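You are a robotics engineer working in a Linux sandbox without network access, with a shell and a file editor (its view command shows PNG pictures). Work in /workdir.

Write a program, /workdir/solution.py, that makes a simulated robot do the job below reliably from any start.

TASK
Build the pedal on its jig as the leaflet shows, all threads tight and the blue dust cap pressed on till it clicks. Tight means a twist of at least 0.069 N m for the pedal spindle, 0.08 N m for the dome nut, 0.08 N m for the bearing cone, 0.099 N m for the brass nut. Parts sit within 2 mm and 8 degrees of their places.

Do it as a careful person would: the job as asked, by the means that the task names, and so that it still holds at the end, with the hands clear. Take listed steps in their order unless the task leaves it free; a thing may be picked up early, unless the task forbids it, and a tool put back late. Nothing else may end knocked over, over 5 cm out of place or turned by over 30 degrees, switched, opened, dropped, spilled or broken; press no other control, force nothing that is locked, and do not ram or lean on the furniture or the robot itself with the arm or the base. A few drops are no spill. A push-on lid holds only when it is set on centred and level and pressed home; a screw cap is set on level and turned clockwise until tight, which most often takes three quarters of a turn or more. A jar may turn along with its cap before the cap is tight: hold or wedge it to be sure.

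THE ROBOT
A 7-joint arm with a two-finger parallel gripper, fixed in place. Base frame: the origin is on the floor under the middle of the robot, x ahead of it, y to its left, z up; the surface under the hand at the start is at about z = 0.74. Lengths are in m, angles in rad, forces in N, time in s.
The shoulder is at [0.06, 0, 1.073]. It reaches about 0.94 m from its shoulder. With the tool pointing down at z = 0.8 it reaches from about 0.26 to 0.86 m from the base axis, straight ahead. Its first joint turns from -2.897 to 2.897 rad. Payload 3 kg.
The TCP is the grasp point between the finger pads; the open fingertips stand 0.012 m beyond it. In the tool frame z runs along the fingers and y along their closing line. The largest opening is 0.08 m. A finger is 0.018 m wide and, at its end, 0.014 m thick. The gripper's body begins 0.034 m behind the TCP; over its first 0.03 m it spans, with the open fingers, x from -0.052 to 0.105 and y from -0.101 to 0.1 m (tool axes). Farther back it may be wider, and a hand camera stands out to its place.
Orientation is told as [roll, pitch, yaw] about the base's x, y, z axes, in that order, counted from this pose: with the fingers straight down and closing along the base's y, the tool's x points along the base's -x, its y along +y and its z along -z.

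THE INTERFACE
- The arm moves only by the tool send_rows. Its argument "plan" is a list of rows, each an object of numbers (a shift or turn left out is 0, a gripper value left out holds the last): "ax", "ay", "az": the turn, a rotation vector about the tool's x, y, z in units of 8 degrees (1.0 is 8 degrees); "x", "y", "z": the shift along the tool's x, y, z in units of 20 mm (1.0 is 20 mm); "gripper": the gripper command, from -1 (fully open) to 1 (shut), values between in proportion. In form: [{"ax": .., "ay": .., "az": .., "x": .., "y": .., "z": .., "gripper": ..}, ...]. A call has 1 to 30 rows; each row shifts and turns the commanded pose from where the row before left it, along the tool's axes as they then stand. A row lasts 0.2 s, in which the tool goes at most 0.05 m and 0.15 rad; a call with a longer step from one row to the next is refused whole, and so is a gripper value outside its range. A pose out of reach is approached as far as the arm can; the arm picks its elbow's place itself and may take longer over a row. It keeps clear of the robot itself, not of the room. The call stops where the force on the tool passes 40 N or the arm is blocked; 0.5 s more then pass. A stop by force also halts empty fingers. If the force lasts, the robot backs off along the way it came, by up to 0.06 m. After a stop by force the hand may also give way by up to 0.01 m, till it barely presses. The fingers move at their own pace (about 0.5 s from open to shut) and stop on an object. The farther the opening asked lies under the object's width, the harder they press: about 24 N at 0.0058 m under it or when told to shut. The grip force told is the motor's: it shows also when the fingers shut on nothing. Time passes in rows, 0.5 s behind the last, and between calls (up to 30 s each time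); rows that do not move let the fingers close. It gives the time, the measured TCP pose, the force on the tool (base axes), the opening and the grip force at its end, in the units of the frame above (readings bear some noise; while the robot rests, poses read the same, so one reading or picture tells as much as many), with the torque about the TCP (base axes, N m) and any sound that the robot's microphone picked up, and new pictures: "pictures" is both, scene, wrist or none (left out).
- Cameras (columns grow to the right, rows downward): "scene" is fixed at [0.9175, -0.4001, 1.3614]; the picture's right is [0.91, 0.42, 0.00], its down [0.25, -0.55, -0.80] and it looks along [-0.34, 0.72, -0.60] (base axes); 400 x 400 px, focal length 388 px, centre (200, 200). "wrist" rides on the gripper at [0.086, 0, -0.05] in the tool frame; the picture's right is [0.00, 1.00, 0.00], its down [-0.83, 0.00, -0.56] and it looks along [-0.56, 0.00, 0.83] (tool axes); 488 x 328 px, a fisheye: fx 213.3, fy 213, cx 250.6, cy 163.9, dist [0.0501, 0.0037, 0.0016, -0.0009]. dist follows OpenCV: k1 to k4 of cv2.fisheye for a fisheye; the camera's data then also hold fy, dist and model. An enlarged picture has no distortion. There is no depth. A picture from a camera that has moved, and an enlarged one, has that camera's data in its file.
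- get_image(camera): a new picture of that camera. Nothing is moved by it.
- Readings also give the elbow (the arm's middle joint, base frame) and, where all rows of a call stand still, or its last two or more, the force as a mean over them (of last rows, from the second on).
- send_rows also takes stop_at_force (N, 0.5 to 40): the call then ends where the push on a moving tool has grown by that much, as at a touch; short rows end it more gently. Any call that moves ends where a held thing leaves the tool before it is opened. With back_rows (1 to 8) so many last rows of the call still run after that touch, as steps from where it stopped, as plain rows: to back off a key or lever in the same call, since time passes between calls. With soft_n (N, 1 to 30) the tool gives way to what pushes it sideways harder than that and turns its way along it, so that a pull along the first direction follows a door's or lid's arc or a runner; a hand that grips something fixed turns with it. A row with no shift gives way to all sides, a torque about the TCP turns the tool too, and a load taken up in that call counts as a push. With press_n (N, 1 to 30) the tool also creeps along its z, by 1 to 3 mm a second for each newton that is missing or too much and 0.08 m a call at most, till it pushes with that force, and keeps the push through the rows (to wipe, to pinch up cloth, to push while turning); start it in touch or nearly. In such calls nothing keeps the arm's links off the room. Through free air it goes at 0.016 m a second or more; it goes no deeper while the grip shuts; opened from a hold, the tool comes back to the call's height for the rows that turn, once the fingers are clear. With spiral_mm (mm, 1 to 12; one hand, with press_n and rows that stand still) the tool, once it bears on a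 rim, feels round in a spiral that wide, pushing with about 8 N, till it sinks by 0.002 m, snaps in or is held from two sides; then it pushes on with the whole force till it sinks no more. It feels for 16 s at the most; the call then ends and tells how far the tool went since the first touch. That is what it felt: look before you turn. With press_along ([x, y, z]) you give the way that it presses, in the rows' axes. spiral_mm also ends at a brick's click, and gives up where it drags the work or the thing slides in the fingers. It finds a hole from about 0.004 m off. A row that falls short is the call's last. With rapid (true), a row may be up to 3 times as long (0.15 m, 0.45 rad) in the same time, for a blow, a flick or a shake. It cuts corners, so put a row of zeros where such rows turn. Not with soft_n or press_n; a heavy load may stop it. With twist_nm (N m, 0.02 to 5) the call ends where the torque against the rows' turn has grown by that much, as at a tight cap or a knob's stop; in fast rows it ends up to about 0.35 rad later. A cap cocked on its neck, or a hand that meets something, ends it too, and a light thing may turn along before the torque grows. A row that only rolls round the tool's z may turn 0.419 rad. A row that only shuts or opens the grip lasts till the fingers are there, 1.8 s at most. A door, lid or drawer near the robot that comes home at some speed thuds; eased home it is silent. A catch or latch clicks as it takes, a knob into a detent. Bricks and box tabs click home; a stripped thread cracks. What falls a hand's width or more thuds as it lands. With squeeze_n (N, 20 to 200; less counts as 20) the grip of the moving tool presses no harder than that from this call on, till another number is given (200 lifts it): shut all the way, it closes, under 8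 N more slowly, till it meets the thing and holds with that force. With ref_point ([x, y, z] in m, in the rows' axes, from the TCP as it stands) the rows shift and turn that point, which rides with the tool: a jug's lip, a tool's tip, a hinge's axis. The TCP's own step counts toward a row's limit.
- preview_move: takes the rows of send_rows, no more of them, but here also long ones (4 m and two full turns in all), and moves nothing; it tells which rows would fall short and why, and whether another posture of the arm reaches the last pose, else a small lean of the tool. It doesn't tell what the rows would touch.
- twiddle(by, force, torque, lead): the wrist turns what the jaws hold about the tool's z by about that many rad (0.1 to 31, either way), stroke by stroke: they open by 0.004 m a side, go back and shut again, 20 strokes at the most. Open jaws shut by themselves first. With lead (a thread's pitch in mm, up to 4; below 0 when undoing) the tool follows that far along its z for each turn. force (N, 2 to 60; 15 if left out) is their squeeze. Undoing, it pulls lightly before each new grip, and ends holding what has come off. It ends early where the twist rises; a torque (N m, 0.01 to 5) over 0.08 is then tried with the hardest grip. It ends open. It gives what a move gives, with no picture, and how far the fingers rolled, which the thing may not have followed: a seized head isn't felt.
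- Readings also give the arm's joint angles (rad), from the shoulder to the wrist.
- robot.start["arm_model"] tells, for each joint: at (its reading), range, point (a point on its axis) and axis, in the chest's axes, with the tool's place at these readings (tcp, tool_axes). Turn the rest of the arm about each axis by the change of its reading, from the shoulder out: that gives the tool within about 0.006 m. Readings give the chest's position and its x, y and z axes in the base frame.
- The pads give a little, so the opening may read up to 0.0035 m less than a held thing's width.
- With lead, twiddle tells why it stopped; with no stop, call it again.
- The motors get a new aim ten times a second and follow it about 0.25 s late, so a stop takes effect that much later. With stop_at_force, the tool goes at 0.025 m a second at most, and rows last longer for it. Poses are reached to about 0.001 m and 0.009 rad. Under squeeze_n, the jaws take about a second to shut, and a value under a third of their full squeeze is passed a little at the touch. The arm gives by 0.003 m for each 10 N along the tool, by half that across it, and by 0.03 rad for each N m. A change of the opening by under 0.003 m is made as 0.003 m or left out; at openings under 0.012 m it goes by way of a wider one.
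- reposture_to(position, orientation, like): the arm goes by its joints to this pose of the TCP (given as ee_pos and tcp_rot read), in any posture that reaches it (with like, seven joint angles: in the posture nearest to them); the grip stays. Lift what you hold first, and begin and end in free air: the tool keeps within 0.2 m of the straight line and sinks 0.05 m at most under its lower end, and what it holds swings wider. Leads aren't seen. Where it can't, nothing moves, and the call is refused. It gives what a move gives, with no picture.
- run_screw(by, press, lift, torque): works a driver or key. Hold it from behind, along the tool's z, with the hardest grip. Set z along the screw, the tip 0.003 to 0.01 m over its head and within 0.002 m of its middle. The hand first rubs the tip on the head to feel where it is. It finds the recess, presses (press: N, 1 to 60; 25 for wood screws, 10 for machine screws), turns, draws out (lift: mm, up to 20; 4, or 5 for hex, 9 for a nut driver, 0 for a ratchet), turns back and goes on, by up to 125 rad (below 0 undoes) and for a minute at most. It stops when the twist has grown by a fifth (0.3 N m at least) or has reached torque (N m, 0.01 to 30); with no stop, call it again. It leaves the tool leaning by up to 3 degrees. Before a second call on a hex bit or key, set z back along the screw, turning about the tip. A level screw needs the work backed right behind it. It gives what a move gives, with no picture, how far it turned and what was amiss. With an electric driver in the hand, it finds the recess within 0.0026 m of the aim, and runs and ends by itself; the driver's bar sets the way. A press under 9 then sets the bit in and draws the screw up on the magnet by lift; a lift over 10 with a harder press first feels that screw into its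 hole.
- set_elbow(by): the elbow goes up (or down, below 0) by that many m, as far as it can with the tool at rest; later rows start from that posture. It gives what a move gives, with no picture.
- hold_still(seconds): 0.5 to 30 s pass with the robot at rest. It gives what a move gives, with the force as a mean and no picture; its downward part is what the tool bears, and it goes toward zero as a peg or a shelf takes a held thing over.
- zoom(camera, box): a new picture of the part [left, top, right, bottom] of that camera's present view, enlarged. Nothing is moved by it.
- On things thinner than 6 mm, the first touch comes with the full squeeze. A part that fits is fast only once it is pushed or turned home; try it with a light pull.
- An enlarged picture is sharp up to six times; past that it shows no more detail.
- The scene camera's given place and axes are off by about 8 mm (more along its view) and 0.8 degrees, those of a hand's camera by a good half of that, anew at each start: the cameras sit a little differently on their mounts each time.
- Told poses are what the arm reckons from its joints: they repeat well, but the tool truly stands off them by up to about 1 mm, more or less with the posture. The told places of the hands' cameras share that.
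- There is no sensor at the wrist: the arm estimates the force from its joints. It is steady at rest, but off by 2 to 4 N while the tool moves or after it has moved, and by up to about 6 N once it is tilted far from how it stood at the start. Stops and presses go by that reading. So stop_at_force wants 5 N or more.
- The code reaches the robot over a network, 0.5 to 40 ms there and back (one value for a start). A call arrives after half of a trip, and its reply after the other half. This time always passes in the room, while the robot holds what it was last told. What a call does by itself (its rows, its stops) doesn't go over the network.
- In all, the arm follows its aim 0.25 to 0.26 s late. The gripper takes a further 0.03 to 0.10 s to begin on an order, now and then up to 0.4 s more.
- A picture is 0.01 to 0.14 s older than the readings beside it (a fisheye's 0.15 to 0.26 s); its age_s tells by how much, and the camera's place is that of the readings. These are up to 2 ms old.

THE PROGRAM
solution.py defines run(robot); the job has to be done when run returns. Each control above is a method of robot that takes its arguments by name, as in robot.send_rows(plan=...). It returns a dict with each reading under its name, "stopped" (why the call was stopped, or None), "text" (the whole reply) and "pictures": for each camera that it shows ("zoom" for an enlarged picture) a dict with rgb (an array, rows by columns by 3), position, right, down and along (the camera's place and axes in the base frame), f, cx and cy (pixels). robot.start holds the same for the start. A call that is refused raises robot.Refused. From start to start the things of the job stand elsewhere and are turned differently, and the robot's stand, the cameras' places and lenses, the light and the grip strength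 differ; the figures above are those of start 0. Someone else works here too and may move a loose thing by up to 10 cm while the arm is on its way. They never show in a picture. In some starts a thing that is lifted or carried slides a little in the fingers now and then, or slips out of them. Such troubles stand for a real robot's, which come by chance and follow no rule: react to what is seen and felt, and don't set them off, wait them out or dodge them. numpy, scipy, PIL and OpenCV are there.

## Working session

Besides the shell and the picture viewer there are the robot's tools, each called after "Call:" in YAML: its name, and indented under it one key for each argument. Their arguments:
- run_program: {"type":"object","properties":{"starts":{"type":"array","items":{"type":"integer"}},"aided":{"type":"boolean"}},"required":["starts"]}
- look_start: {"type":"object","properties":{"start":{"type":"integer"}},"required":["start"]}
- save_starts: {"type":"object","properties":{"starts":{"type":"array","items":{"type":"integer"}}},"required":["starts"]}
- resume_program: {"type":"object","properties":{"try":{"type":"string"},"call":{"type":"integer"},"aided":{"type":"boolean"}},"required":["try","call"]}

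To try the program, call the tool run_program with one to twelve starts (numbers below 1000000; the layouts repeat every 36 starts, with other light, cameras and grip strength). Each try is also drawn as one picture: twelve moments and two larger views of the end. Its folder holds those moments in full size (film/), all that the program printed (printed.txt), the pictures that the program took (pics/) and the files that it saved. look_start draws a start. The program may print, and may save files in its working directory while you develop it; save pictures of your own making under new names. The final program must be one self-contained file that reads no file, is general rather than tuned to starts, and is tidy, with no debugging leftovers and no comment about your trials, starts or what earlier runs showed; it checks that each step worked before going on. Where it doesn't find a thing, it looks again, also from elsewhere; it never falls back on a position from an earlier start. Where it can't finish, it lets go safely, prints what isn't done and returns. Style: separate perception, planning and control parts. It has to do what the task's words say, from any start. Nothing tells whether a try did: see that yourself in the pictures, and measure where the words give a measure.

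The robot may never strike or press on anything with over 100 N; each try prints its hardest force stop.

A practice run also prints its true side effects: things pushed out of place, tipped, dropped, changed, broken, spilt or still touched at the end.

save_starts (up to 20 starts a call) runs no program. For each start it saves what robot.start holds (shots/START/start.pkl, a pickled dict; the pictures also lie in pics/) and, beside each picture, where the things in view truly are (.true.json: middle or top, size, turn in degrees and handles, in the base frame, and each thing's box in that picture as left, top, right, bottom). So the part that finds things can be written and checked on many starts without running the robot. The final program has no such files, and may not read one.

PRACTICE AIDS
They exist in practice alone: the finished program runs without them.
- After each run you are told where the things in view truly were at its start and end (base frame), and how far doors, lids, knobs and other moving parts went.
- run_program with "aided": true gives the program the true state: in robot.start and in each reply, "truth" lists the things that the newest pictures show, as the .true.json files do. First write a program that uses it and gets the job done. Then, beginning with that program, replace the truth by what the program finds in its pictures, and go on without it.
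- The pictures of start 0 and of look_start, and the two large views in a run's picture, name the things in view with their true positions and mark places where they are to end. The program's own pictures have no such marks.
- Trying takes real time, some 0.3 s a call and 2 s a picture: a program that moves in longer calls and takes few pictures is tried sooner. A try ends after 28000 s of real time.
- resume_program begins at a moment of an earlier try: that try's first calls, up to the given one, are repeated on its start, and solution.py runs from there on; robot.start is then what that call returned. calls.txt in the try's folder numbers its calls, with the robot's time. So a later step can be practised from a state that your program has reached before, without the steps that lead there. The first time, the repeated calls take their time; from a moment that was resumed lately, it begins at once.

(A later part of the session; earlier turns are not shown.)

```bash
cd /workdir && wc -l src/*.py && ls dev runs 2>/dev/null | head -100 && nproc && free -g
```

```text
   110 src/00_geometry.py
   164 src/10_shape.py
   141 src/12_models.py
    86 src/14_kinds.py
    56 src/16_steps.py
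   115 src/20_world.py
   174 src/30_view.py
   234 src/32_fit.py
   147 src/34_search.py
   165 src/36_bench.py
    85 src/38_close.py
    97 src/40_kin.py
    86 src/42_space.py
   357 src/44_grasp.py
   122 src/60_arm.py
    83 src/62_hand.py
   166 src/64_scout.py
   259 src/66_build.py
  2647 total
dev:
__pycache__
a1.py
base.py
c.py
c1.py
c2.py
cal17.pkl
cal53.pkl
dimfit.py
e1.py
e2.py
e3.py
e4.py
e5.py
e6.py
e7.py
e8.py
fit1.py
fit10.py
fit2.py
fit3.py
fit4.py
fit5.py
fit6.py
fit7.py
fit8.py
fit9.py
l.sh
lg.sh
lib.py
m1.py
m2.py
m3.py
mk.sh
mont.py
p.py
p1.py
p_jig.pkl
p_jig2.pkl
q1.py
s1.py
s2.py
s3.py
s4.py
s5.py
s6.py
t1.py
t2.py
t3.py
t4.py
t5.py
t6.py
t7.py
tr.py
trace.py
v17.py
views17.pkl
x.py

runs:
002_start0
003_start0
004_start0
005_start17
006_start17
007_start17
008_start1
008_start10
008_start17
008_start9
009_start17
010_start17
011_start17
012_start17
013_start17
014_start17
016_start53
017_start53
018_start53
019_start53
020_start53
021_start53
022_start0
022_start7
023_start0
023_start1
023_start10
023_start11
023_start13
023_start3
023_start4
023_start5
023_start6
023_start7
023_start8
023_start9
024_start53
025_start0
025_start1
2
               total        used        free      shared  buff/cache   available
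Mem:               3           0           3           0           0           3
Swap:              0           0           0
```

```bash
cd /workdir && cat src/00_geometry.py src/10_shape.py src/12_models.py src/14_kinds.py src/16_steps.py
```

```text
"""Builds the block pedal on its jig.

The file has four parts: models (shapes of the parts, the fixtures and the hand), perception
(model-based vision with the wrist camera), planning (kinematics, clearance, grasps) and
control (motions and the steps of the leaflet).
"""
import copy
import functools
import itertools
import math
import operator
from dataclasses import dataclass

import cv2
import numpy as np
from scipy.spatial import ConvexHull, cKDTree
from scipy.spatial.transform import Rotation

MM = 0.001
DEG = math.pi / 180
X, Y, Z = np.eye(3)
rating = operator.itemgetter(0)     # sorts tuples that begin with a score or a cost


def unit(v):
    v = np.asarray(v, float)
    return v / np.maximum(np.linalg.norm(v, axis=-1, keepdims=True), 1e-12)


def wrap(angle, period=2 * math.pi):
    return (angle + period / 2) % period - period / 2


def rot(vector):
    """Rotation matrix of a rotation vector."""
    return cv2.Rodrigues(np.asarray(vector, float))[0]


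def rotvec(matrix):
    return Rotation.from_matrix(matrix).as_rotvec()


def turn_onto(a, b):
    """The shortest rotation that takes direction a to direction b."""
    a, b = unit(a), unit(b)
    axis = np.cross(a, b)
    if np.linalg.norm(axis) < 1e-9:
        axis = np.cross(a, X if abs(a[0]) < 0.9 else Y)
    return rot(unit(axis) * math.atan2(np.linalg.norm(np.cross(a, b)), a @ b))


def heading(v):
    return math.atan2(v[1], v[0])


def along(angle):
    return np.array([math.cos(angle), math.sin(angle), 0.0])


class Pose:
    """A rigid transform; `a @ b` chains two and `a(points)` maps points."""

    def __init__(self, p=(0, 0, 0), R=None):
        self.p = np.array(p, float)
        self.R = np.eye(3) if R is None else np.array(R, float)

    def __matmul__(self, other):
        return Pose(self.R @ other.p + self.p, self.R @ other.R)

    def __call__(self, points):
        return np.asarray(points) @ self.R.T + self.p

    def inv(self):
        return Pose(-self.R.T @ self.p, self.R.T)

    def shifted(self, by):
        return Pose(self.p + by, self.R)

    def turned(self, vector, about=None):
        """Turned by a rotation vector (outer axes) about a point, by default its origin."""
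        about = self.p if about is None else about
        R = rot(vector)
        return Pose(about + R @ (self.p - about), R @ self.R)

    def toward(self, other, share):
        return Pose(self.p + share * (other.p - self.p), self.R @ rot(share * rotvec(self.R.T @ other.R)))

    def gap(self, other):
        """Distance and angle to another pose."""
        return np.linalg.norm(self.p - other.p), np.linalg.norm(rotvec(self.R.T @ other.R))

    @property
    def yaw(self):
        return heading(self.R[:, 0])

    @property
    def tilt(self):
        return math.acos(np.clip(self.R[2, 2], -1, 1))


def upright(p, yaw=0.0):
    return Pose(p, rot(yaw * Z))


def between(start, end, step, turn):
    """Poses on the straight way to `end`, at most `step` and `turn` apart."""
    distance, angle = start.gap(end)
    n = max(1, math.ceil(max(distance / step, angle / turn) - 1e-9))
    return [start.toward(end, (i + 1) / n) for i in range(n)]

# ----------------------------------------------------------------------------------------------
# Models
# ----------------------------------------------------------------------------------------------

class Shape:
    """A solid made of convex pieces, with the edges that a camera can see on it.

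    It is built in millimetres and kept in metres.
    """

    SIDES = 12

    def __init__(self, spacing=1.5):
        self.spacing = spacing
        self.pieces = []    # corner points and bounding planes of each convex piece
        self.edges = []     # point and tangent of each sample on a sharp edge
        self.limbs = []     # centre, radius, slope of each sample on a round surface's outline

    def _count(self, length):
        return max(1, int(length / self.spacing + 0.63))

    def line(self, a, b):
        a, b = np.array(a, float), np.array(b, float)
        n = self._count(np.linalg.norm(b - a))
        self.edges += [(*(a + (b - a) * (i + 0.5) / n), *unit(b - a)) for i in range(n)]
        return self

    def outline(self, polygon, z):
        for a, b in zip(polygon, [*polygon[1:], polygon[0]]):
            self.line((*a, z), (*b, z))
        return self

    def circle(self, r, z, at=(0, 0), span=(0, 360)):
        n = max(8, self._count(r * (span[1] - span[0]) * DEG))
        for t in (span[0] + (span[1] - span[0]) * (np.arange(n) + 0.5) / n) * DEG:
            c, s = math.cos(t), math.sin(t)
            self.edges.append((at[0] + r * c, at[1] + r * s, z, -s, c, 0))
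        return self

    def solid(self, lower, z0, upper, z1):
        """A convex piece between two anticlockwise polygons."""
        a = np.array([(*q, z0) for q in lower], float)
        b = np.array([(*q, z1) for q in upper], float)
        normals = unit(np.cross(np.roll(a, -1, 0) - a + np.roll(b, -1, 0) - b, b - a))
        planes = [(*n, n @ q) for n, q in zip(normals, a)] + [(0, 0, -1, -z0), (0, 0, 1, z1)]
        self.pieces.append((np.vstack([a, b]), np.array(planes)))
        return self

    def prism(self, polygon, z0, z1, lower=True, upper=True, sides=True):
        self.solid(polygon, z0, polygon, z1)
        for wanted, z in ((lower, z0), (upper, z1)):
            if wanted:
                self.outline(polygon, z)
        if sides:
            for q in polygon:
                self.line((*q, z0), (*q, z1))
        return self

    def lathe(self, profile, at=(0, 0), rims=None):
        """A round solid from (radius, height) pairs; `rims` lists those that show as edges."""
        for (r0, z0), (r1, z1) in zip(profile, profile[1:]):
            if z1 > z0:
                self.solid(ngon(self.SIDES, r0, at), z0, ngon(self.SIDES, r1, at), z1)
                n = self._count(z1 - z0)
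                self.limbs += [(*at, z0 + t * (z1 - z0), r0 + t * (r1 - r0), (r1 - r0) / (z1 - z0))
                               for t in (np.arange(n) + 0.5) / n]
        for i in range(len(profile)) if rims is None else rims:
            self.circle(*profile[i], at)
        return self

    def done(self, halo=-0.06):
        """Ends the building. The solid hides what lies within `halo` of it."""
        self.edges = np.array(self.edges, float).reshape(-1, 6) * [MM, MM, MM, 1, 1, 1]
        self.limbs = np.array(self.limbs, float).reshape(-1, 5) * [MM, MM, MM, MM, 1]
        self.corners = [corners * MM for corners, _ in self.pieces]
        most = max(len(planes) for _, planes in self.pieces)
        self.planes = np.array([np.resize(planes, (most, 4)) for _, planes in self.pieces]) * [1, 1, 1, MM]
        points = np.vstack(self.corners + [self.edges[:, :3]])
        self.hull = points[ConvexHull(points).vertices]
        self.sample = self.hull[::1 + len(self.hull) // 24]
        self.low, self.high = points.min(0), points.max(0)
        self.centre = (self.low + self.high) / 2
        self.radius = np.linalg.norm(self.hull - self.centre, axis=1).max()
        self.halo = halo * MM
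        return self

    def skin(self):
        """Points spread over the solid's surface."""
        gap = max(2.5 * MM, self.radius / 25)
        points = []
        for corners in self.corners:
            lower, upper = np.split(corners, 2)
            rings = [lower + t * (upper - lower) for t in steps(np.abs(upper - lower).max(), gap)]
            middle = upper.mean(0)
            rings += [middle + t * (upper - middle) for t in steps(np.abs(upper - middle).max(), 1.6 * gap)]
            for ring in rings:
                points += [a + np.outer(steps(np.linalg.norm(b - a), gap)[1:], b - a)
                           for a, b in zip(ring, np.roll(ring, -1, 0))]
        points = np.vstack(points)
        return points[np.unique(np.round(points / (0.6 * gap)), axis=0, return_index=True)[1]]

    def core(self):
        """Points spread evenly through the solid."""
        points = np.random.default_rng(0).uniform(self.low, self.high, (1500, 3))
        return points[self.distance(points) < 0][:60]

    def contour(self, eye):
        """Points and tangents of all edges and outlines, for an eye in the shape's frame."""
        points, tangents = [self.edges[:, :3]], [self.edges[:, 3:]]
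        centre, r, slope = self.limbs[:, :3], self.limbs[:, 3], self.limbs[:, 4]
        to_eye = eye - centre
        cosine = (r + slope * to_eye[:, 2]) / np.maximum(np.hypot(to_eye[:, 0], to_eye[:, 1]), 1e-9)
        ok = np.abs(cosine) < 0.97
        for side in (1, -1):
            t = np.arctan2(to_eye[ok, 1], to_eye[ok, 0]) + side * np.arccos(cosine[ok])
            out = np.stack([np.cos(t), np.sin(t), 0 * t], 1)
            points.append(centre[ok] + r[ok, None] * out)
            tangents.append(unit(slope[ok, None] * out + Z))
        return np.vstack(points), np.vstack(tangents)

    def hides(self, points, eye):
        """Which of the points (shape's frame) the solid hides from the eye."""
        normals, offsets = self.planes[..., :3].reshape(-1, 3), self.planes[..., 3].ravel() + self.halo
        start = (points @ normals.T - offsets).reshape(len(points), *self.planes.shape[:2])
        end = (normals @ eye - offsets).reshape(self.planes.shape[:2])
        with np.errstate(divide='ignore', invalid='ignore'):
            t = start / (start - end)
        enters = np.where(start > 0, np.where(end > 0, np.inf, t), 0).max(2)
        leaves = np.where((start <= 0) & (end > 0), t, 1).min(2)
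        return (enters < leaves).any(1)

    def distance(self, points):
        """A lower bound of each point's distance to the solid; below 0 inside it."""
        heights = points @ self.planes[..., :3].reshape(-1, 3).T - self.planes[..., 3].ravel()
        return heights.reshape(len(points), *self.planes.shape[:2]).max(2).min(1)


def steps(length, gap):
    """Even shares from 0 to 1 of a length, at most `gap` apart."""
    return np.linspace(0, 1, 1 + max(1, math.ceil(length / gap - 1e-9)))


def ngon(n, r, at=(0, 0), start=0.0):
    angles = start * DEG + 2 * math.pi * np.arange(n) / n
    return [(at[0] + r * math.cos(t), at[1] + r * math.sin(t)) for t in angles]


def hexagon(flats, at=(0, 0), start=30.0):
    return ngon(6, flats / math.sqrt(3), at, start)


def rect(x0, x1, y0, y1, cut=0.0):
    if not cut:
        return [(x0, y0), (x1, y0), (x1, y1), (x0, y1)]
    return [(x0, y0 + cut), (x0 + cut, y0), (x1 - cut, y0), (x1, y0 + cut),
            (x1, y1 - cut), (x1 - cut, y1), (x0 + cut, y1), (x0, y1 - cut)]


def box(w, d, at=(0, 0), cut=0.0):
    return rect(at[0] - w / 2, at[0] + w / 2, at[1] - d / 2, at[1] + d / 2, cut)


def plate_into(shape, z0, z1):
    """The outline that both end plates share."""
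    half, side, cut, bulge = 48, 14.1, 4, 17
    shape.solid(box(96, 28.2, cut=cut), z0, box(96, 28.2, cut=cut), z1)
    shape.solid(ngon(12, bulge), z0, ngon(12, bulge), z1)
    meet, angle = math.sqrt(bulge ** 2 - side ** 2), math.asin(side / bulge) / DEG
    for z, k in itertools.product((z0, z1), (1, -1)):
        path = [(meet, -side), (half - cut, -side), (half, cut - side), (half, side - cut),
                (half - cut, side), (meet, side)]
        for a, b in zip(path, path[1:]):
            shape.line((k * a[0], a[1], z), (k * b[0], b[1], z))
        shape.circle(bulge, z, span=(k * angle, k * (180 - angle))[::k])
    return shape


def ring_shape(outer, inner, z0, z1, spacing=1.0):
    return Shape(spacing).lathe([(outer, z0), (outer, z1)]).circle(inner, z0).circle(inner, z1)


def rod_plate_shape():
    shape = plate_into(Shape(), 4.5, 7).circle(5.8, 7).lathe([(13.4, 0), (13.4, 4.5)], rims=[0]).circle(12, 0)
    for x in (-30, 30):
        shape.prism(box(5.8, 5.8, (x, 0)), 7, 75.5, lower=False)
        shape.lathe([(2.95, 75.5), (2.95, 84.8), (2, 85.8)], (x, 0), rims=[2])
    return shape.done()


def cup_plate_shape():
    shape = plate_into(Shape(), 0, 2.5).lathe([(13.4, 2.5), (13.4, 5.8)], rims=[1]).circle(12.05, 5.8)
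    for z in (0, 2.5):
        shape.circle(3.4, z, (-30, 0)).circle(3.4, z, (30, 0))
    return shape.circle(5.3, 0).done()


def block_shape():
    """The origin lies in the square hole, the slot is on the +x side and open at the top."""
    half = [(-11, -10.5), (-9.5, -12), (16.2, -12), (17.7, -10.5)]
    slot = [(17.7, -6), (15.7, -6), (15.7, -8.4), (11, -8.4)]
    mirrored = [(x, -y) for x, y in (half + slot)[::-1]]
    shape = Shape().outline(half + mirrored[4:], 0).outline(half + slot + mirrored, 69.8)
    shape.outline(box(6.8, 6.8), 0).outline(box(6.8, 6.8), 69.8)
    wall = [(10, -12), *half[2:], (17.7, -8.4), (10, -8.4)]
    pieces = [([*half[:2], (11, -12), (11, 12), *mirrored[-2:]], 69.8), (rect(10, 17.7, -9, 9), 11.2)]
    for polygon in (wall, rect(15.7, 17.7, -9, -6)):
        pieces += [(polygon, 69.8), ([(x, -y) for x, y in polygon[::-1]], 69.8)]
    for polygon, top in pieces:
        shape.solid(polygon, 0, polygon, top)
    for x, y in rect(-10.3, 17, -11.8, 11.8):
        shape.line((x, y, 0), (x, y, 69.8))
    for y in (-6, 6):
        shape.line((17.7, y, 11.2), (17.7, y, 69.8))
    return shape.line((17.7, -6, 11.2), (17.7, 6, 11.2)).done()


def jig_shape():
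    shape = Shape(2.0).solid(box(112, 74), 0, box(112, 74), 12)
    shape.lathe([(16, 12), (16, 32.3), (16, 46.3)], rims=[1, 2])
    for x, y in itertools.product((-48.8, 48.8), (-28.9, 28.9)):
        shape.prism(hexagon(10.3, (x, y)), 12, 14.4, lower=False, sides=False)
    for y in (-17.1, 17.1):
        shape.lathe([(2.45, 12), (2.45, 69.5), (0.8, 71.5)], (36, y), rims=[])
    return shape.done()


def finger_shape(side):
    """One finger in the tool's frame, with the jaws shut."""
    def across(x, near, far):
        return rect(-x, x, *sorted((side * near, side * far)))

    shape = Shape(0.7).solid(across(8.5, 0, 14.3), -5.5, across(8.4, 0, 14.3), 12)
    shape.solid(across(9.5, 13, 25), -22, across(8.8, 8, 15), -5.5)
    shape.solid(across(10.5, 9, 26), -36, across(9.5, 13, 25), -22)
    for a, b in (((8.45, 9.37, -4.5), (8.45, 9.37, 8)), ((-8.25, 1, -5.5), (-8.25, 7, -5.5)),
                 ((7.4, 1, 10.85), (7.4, 11, 10.85)), ((8.45, 14.3, -4.5), (8.45, 14.3, 8)),
                 ((7, 8, -5.5), (-8, 8, -5.5))):
        shape.line(np.multiply(a, (1, side, 1)), np.multiply(b, (1, side, 1)))
    return shape.done(halo=0.5)


def hand_shape():
    """The hand without its fingers, in the tool's frame: palm, cable box, camera, boom and wrist."""
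    shape = Shape().solid(box(56, 202), -100, box(52, 202), -34)
    shape.prism(rect(-52, -26, -24, 24), -97, -47)
    shape.solid(rect(74, 118, -22, 22), -63, rect(96, 104, -22, 22), -40)
    shape.solid(rect(84, 98, -22, 22), -87, rect(74, 118, -22, 22), -63)
    shape.prism(rect(26, 98, -14, 14), -112, -80)
    shape.prism(rect(-46, 46, -92, 46, cut=20), -145, -100)
    return shape.prism(ngon(8, 52), -270, -145).done()


def board_shape(pegs, holders=()):
    """A parts board. Each peg is its place and the radius and top of each of its steps."""
    shape = Shape(3.0).prism(box(175, 235), 0, 10, lower=False, sides=False)
    for at, *profile in pegs:
        for (r, top), foot in zip(profile, [10] + [top for _, top in profile]):
            shape.lathe([(r, foot), (r, top)], at, rims=[1])
    for at in holders:
        shape.prism(box(15, 24, at), 10, 24, lower=False)
    return shape.done()


def leaflet_shape():
    """The leaflet on its stand; the origin is the middle of its lower edge and it leans toward +y."""
    shape = Shape(8.0).solid(rect(-210, 210, 0, 160), 0, rect(-210, 210, 135, 137), 265)
    corners = [(-210, 0, 0), (210, 0, 0), (210, 135, 265), (-210, 135, 265)]
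    for a, b in zip(corners, corners[1:] + corners[:1]):
        shape.line(a, b)
    return shape.done()


def spindle_shape():
    profile = [(7, 0), (7, 12), (7.5, 12), (7.5, 19.7), (12.9, 19.7), (12.9, 21.2), (9.9, 21.2), (9.9, 25.4),
               (8.9, 26.4), (6, 26.4), (6, 29.8), (5.4, 30.6), (5.4, 105.1), (3.85, 106.7), (3.85, 127.3),
               (3.05, 128.9)]
    return Shape().lathe(profile, rims=[4, 5, 7, 8, 12, 15]).done()


def barrel_shape():
    shape = Shape().lathe([(8.5, 1.1), (8.5, 68.9)], rims=[]).circle(6, 1).circle(6, 69)
    for z in (0, 70):
        shape.circle(8.5, z).circle(7, z)
    return shape.done()


def cage_shape():
    """The brass ring, with three of its balls to rest on."""
    shape = ring_shape(10.8, 6.4, 1.25, 2.8)
    for at in ngon(3, 8.5):
        shape.solid(ngon(4, 0.5, at), 0, ngon(4, 0.5, at), 4)
    return shape.done()


def dome_nut_shape():
    shape = Shape(0.7).prism(hexagon(11), 0, 8).circle(3.05, 0)
    return shape.lathe([(5.45, 8), (4.65, 10.2), (3.55, 12)], rims=[0, 2]).done()


def cone_shape():
    shape = Shape(1.0).lathe([(7, 0), (9.75, 2), (9.75, 4.5)]).prism(hexagon(15), 4.5, 12)
    return shape.circle(4.1, 12).circle(4.1, 0).done()


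UNSEEN, WOOD, BOARD, METAL, BLACK, TEAL, BLUE, RED, AMBER, BRASS = range(10)


@dataclass(eq=False)
class Kind:
    """What there is to know about a sort of thing in order to find it and to take it."""

    shape: Shape
    colour: int
    period: int = 0         # degrees about its axis after which it looks the same; 0 if it is round
    rests: tuple = ()       # directions, other than its axis, that point up when it lies still
    pinches: tuple = ()     # closing line, width and contact points (mm) of each way to grip it; best first
    reversible: bool = False    # whether it works either way up
    squeeze: float = 200    # the hardest grip that it may get (N)
    soft: bool = False      # whether shut jaws would squash it

    def orientations(self, step, ups=None):
        """Its attitudes on a level surface, about `step` apart."""
        for up in ups or (Z, *self.rests):
            on_end = abs(up[2]) == 1
            period = self.period * DEG if on_end else 2 * math.pi
            for share in steps(period, step)[1:]:
                yield rot(share * period * Z) @ turn_onto(up, Z)

    def turns(self):
        """The turns about its axis that leave it looking the same."""
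        return [Pose(R=rot(angle * DEG * Z)) for angle in range(0, 360, self.period or 15)]

    def twins(self):
        """The same with its reversals."""
        return self.turns + [pose.turned(math.pi * X, self.shape.centre) for pose in self.turns if self.reversible]

    def nearest_rest(self, up):
        """The direction nearest to `up` (its own axes) that points up in one of its rests."""
        turns = [twin.R for twin in self.twins] + [rot(heading(up) * Z)] * (not self.period)
        return max((R @ unit(rest) for rest in (Z, *self.rests) for R in turns), key=lambda rest: rest @ up)


KINDS = {
    'spindle': Kind(spindle_shape(), BLACK, 0, [(1, 0, -0.09)], [(X, 10.8, [(0, 0, 96), (0, 0, 70)])]),
    'seal': Kind(ring_shape(14.1, 10.1, 0, 4.5).done(), RED, 0, [], [(X, 28.2, [(0, 0, 2.6)])], True, 20, True),
    'cage': Kind(cage_shape(), BOARD, 0, [], [(X, 21.6, [(0, 0, 2.5)])], True, 20),
    'rod plate': Kind(rod_plate_shape(), METAL, 180, [(0, 0.98, -0.18), (0.98, 0, -0.19)],
                      [(X, 65.8, [(0, 0, 68), (0, 0, 50), (0, 0, 30)]), (Y, 5.8, [(30, 0, 66), (30, 0, 40)])]),
    'barrel': Kind(barrel_shape(), METAL, 0, [X], [(X, 17, [(0, 0, 61), (0, 0, 45)])], True),
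    'block': Kind(block_shape(), BLACK, 360, [-Z, X, -X, Y, -Y],
                  [(Y, 25.4, [(3, 0, 60), (3, 0, 48), (3, 0, 35), (3, 0, 12)]),
                   (X, 28.7, [(3.35, 0, 60), (3.35, 0, 45), (3.35, 0, 15)]), (Z, 69.8, [(3, 0, 34.9)])]),
    'reflector': Kind(Shape().prism(box(3.7, 15.6), 0, 57.9).done(), AMBER, 180, [X],
                      [(Y, 15.6, [(0, 0, 55), (0, 0, 42)]), (X, 3.7, [(0, 0, 53)])], True, 20),
    'cup plate': Kind(cup_plate_shape(), METAL, 180, [-Z], [(Y, 34, [(0, 0, 2)]), (Y, 28.2, [(32, 0, 2)])]),
    'dome nut': Kind(dome_nut_shape(), METAL, 60, [-Z, X], [(X, 11, [(0, 0, 5.5)]), (Y, 12.7, [(0, 0, 5)])]),
    'cone': Kind(cone_shape(), BLACK, 60, [-Z, (0.96, 0, -0.29)], [(X, 15, [(0, 0, 9.5)]), (Y, 19.5, [(0, 0, 4)])]),
    'washer': Kind(ring_shape(9, 4.8, 0, 2).done(), METAL, 0, [], [(X, 18, [(0, 0, 2)])], True, 20),
    'brass nut': Kind(Shape(1.0).prism(hexagon(13), 0, 7).circle(4.1, 7).circle(4.1, 0).done(), BRASS, 60,
                      [X], [(X, 13, [(0, 0, 5)]), (Y, 15, [(0, 0, 3.5)])], True),
    'cap': Kind(Shape().lathe([(15.5, 0), (15.5, 24.1), (12, 28.1)]).circle(13.4, 0).done(), BLUE, 0,
                [-Z, X], [(X, 31, [(0, 0, 19), (0, 0, 13), (0, 0, 7)])], squeeze=20, soft=True),
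}
JIG = Kind(jig_shape(), TEAL, 360)
LEAFLET = Kind(leaflet_shape(), METAL, 360)

# What each board carries when it is stocked: the part and the place of its foot (mm).
STOCK = ([('seal', -61, -94, 24), ('cage', -1, -94, 22), ('cage', 59, -94, 22), ('cup plate', -1, -42, 24),
          ('barrel', 39, 82, 10), ('spindle', -46, 82, 12), ('rod plate', -1, 17, 17.5)],
         [('washer', 0, -40, 22), ('cone', -58, -40, 20), ('brass nut', 58, -40, 20), ('cap', 58, 20, 10),
          ('reflector', -58, 21, 10), ('reflector', 0, 21, 10), ('block', -48, 84, 10), ('block', 38, 83, 10),
          ('dome nut', -30, -93, 18), ('dome nut', 30, -93, 18)])
BOARDS = (Kind(board_shape([((-61, -94), (12, 24), (9, 28)), ((-1, -94), (9, 22), (5.2, 25)),
                            ((59, -94), (9, 22), (5.2, 25)), ((-1, -42), (9, 24), (4.5, 28)),
                            ((-1, 17), (10, 22), (4.8, 28)), ((39, 82), (5, 30)), ((-46, 82), (12, 31))]), BOARD),
          Kind(board_shape([((0, -40), (7.5, 22), (3.4, 24)), ((-58, -40), (5.3, 20), (3.3, 30)),
                            ((58, -40), (5.3, 20), (3.3, 26)), ((58, 20), (12, 17)),
                            ((-30, -93), (4.5, 18), (2.2, 23)), ((30, -93), (4.5, 18), (2.2, 23)),
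                            ((-48, 84), (2.8, 25)), ((38, 83), (2.8, 25))], holders=[(-58, 21), (0, 21)]), BOARD))
BLANK = board_shape([])

TIPS = 12 * MM      # how far the fingers reach beyond the TCP
FINGERS = {side: finger_shape(side) for side in (1, -1)}
PALM = Shape().solid(box(56, 202), -100, box(50, 202), -34).done(halo=0)
HAND = hand_shape()
CAMERA_MOUNT = Pose(np.array([87.55, 0.61, -51.0]) * MM, rot([-0.46816, -0.46731, 1.51953]))



@dataclass(frozen=True)
class Thread:
    """How a part is screwed on. Heights are in mm."""

    pitch: float
    torque: float       # well above the least that counts as tight (N m)
    bites: float        # height of its foot above the bench where the thread begins to hold it up
    grip: float         # height of the TCP above its foot while it is turned
    lowest: float = 0   # height above the bench under which the turning fingers would meet other parts

    def level(self, foot):
        """The TCP's height for turning the part with its foot at that height."""
        return max(foot + self.grip, self.lowest)


@dataclass(frozen=True)
class Step:
    """A step of the leaflet. Heights are those of the part's foot above the bench, in mm."""

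    part: str
    mate: int           # the step whose part it goes onto; None for the jig
    x: float            # its place along the mate's x axis
    turn: float         # degrees between its x axis and the mate's
    entry: float        # where it meets the mate
    release: float      # from where down it may be let go
    seat: float
    thread: Thread = None
    snaps: bool = False
    deepest: float = None   # for a part that would tip the pedal if it were pushed in farther
    lean: float = 0         # of the hand, in degrees, so that it passes the spindle
    better: 'Step' = None   # another way to do the step, taken where there is room for it


DOME_THREAD = Thread(1.0, 0.13, 145.5, 13.5, 156.5)
STEPS = (
    Step('spindle', None, 0, 0, 46.3, 43, 34.4, Thread(1.2, 0.12, 41.2, 100)),
    Step('seal', 0, 0, 0, 163.3, 135, 55.7, better=Step('seal', 0, 0, 0, 163.3, 58, 55.7, lean=55)),
    Step('cage', 0, 0, 0, 163.3, 135, 61.1),
    Step('rod plate', 0, 0, 0, 159, 64, 60.3),
    Step('barrel', 0, 0, 0, 163.3, 110, 67.4),
    Step('block', 3, 30, 0, 146.1, 108, 67.2),
    Step('block', 3, -30, 180, 146.1, 108, 67.2),
    Step('reflector', 5, 13.35, 0, 137, 130, 77, deepest=128),
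    Step('reflector', 6, 13.35, 0, 137, 130, 77, deepest=128),
    Step('cup plate', 3, 0, 0, 163.3, 141.5, 137),
    Step('dome nut', 3, 30, 0, 146.1, 147.2, 139.3, DOME_THREAD),
    Step('dome nut', 3, -30, 0, 146.1, 147.2, 139.3, DOME_THREAD),
    Step('cage', 0, 0, 0, 163.3, 153, 140),
    Step('cone', 0, 0, 0, 163.3, 157, 142.6, Thread(1.0, 0.13, 149.5, 17.5)),
    Step('washer', 0, 0, 0, 163.3, 160, 154.5),
    Step('brass nut', 0, 0, 0, 163.3, 163.8, 156.4, Thread(1.0, 0.16, 162.4, 13)),
    Step('cap', 0, 0, 0, 163.3, 147, 139.5, snaps=True),
)
SWEEP = 110 * DEG   # of one stroke on a thread, centred where the jaws close across the pedal
```

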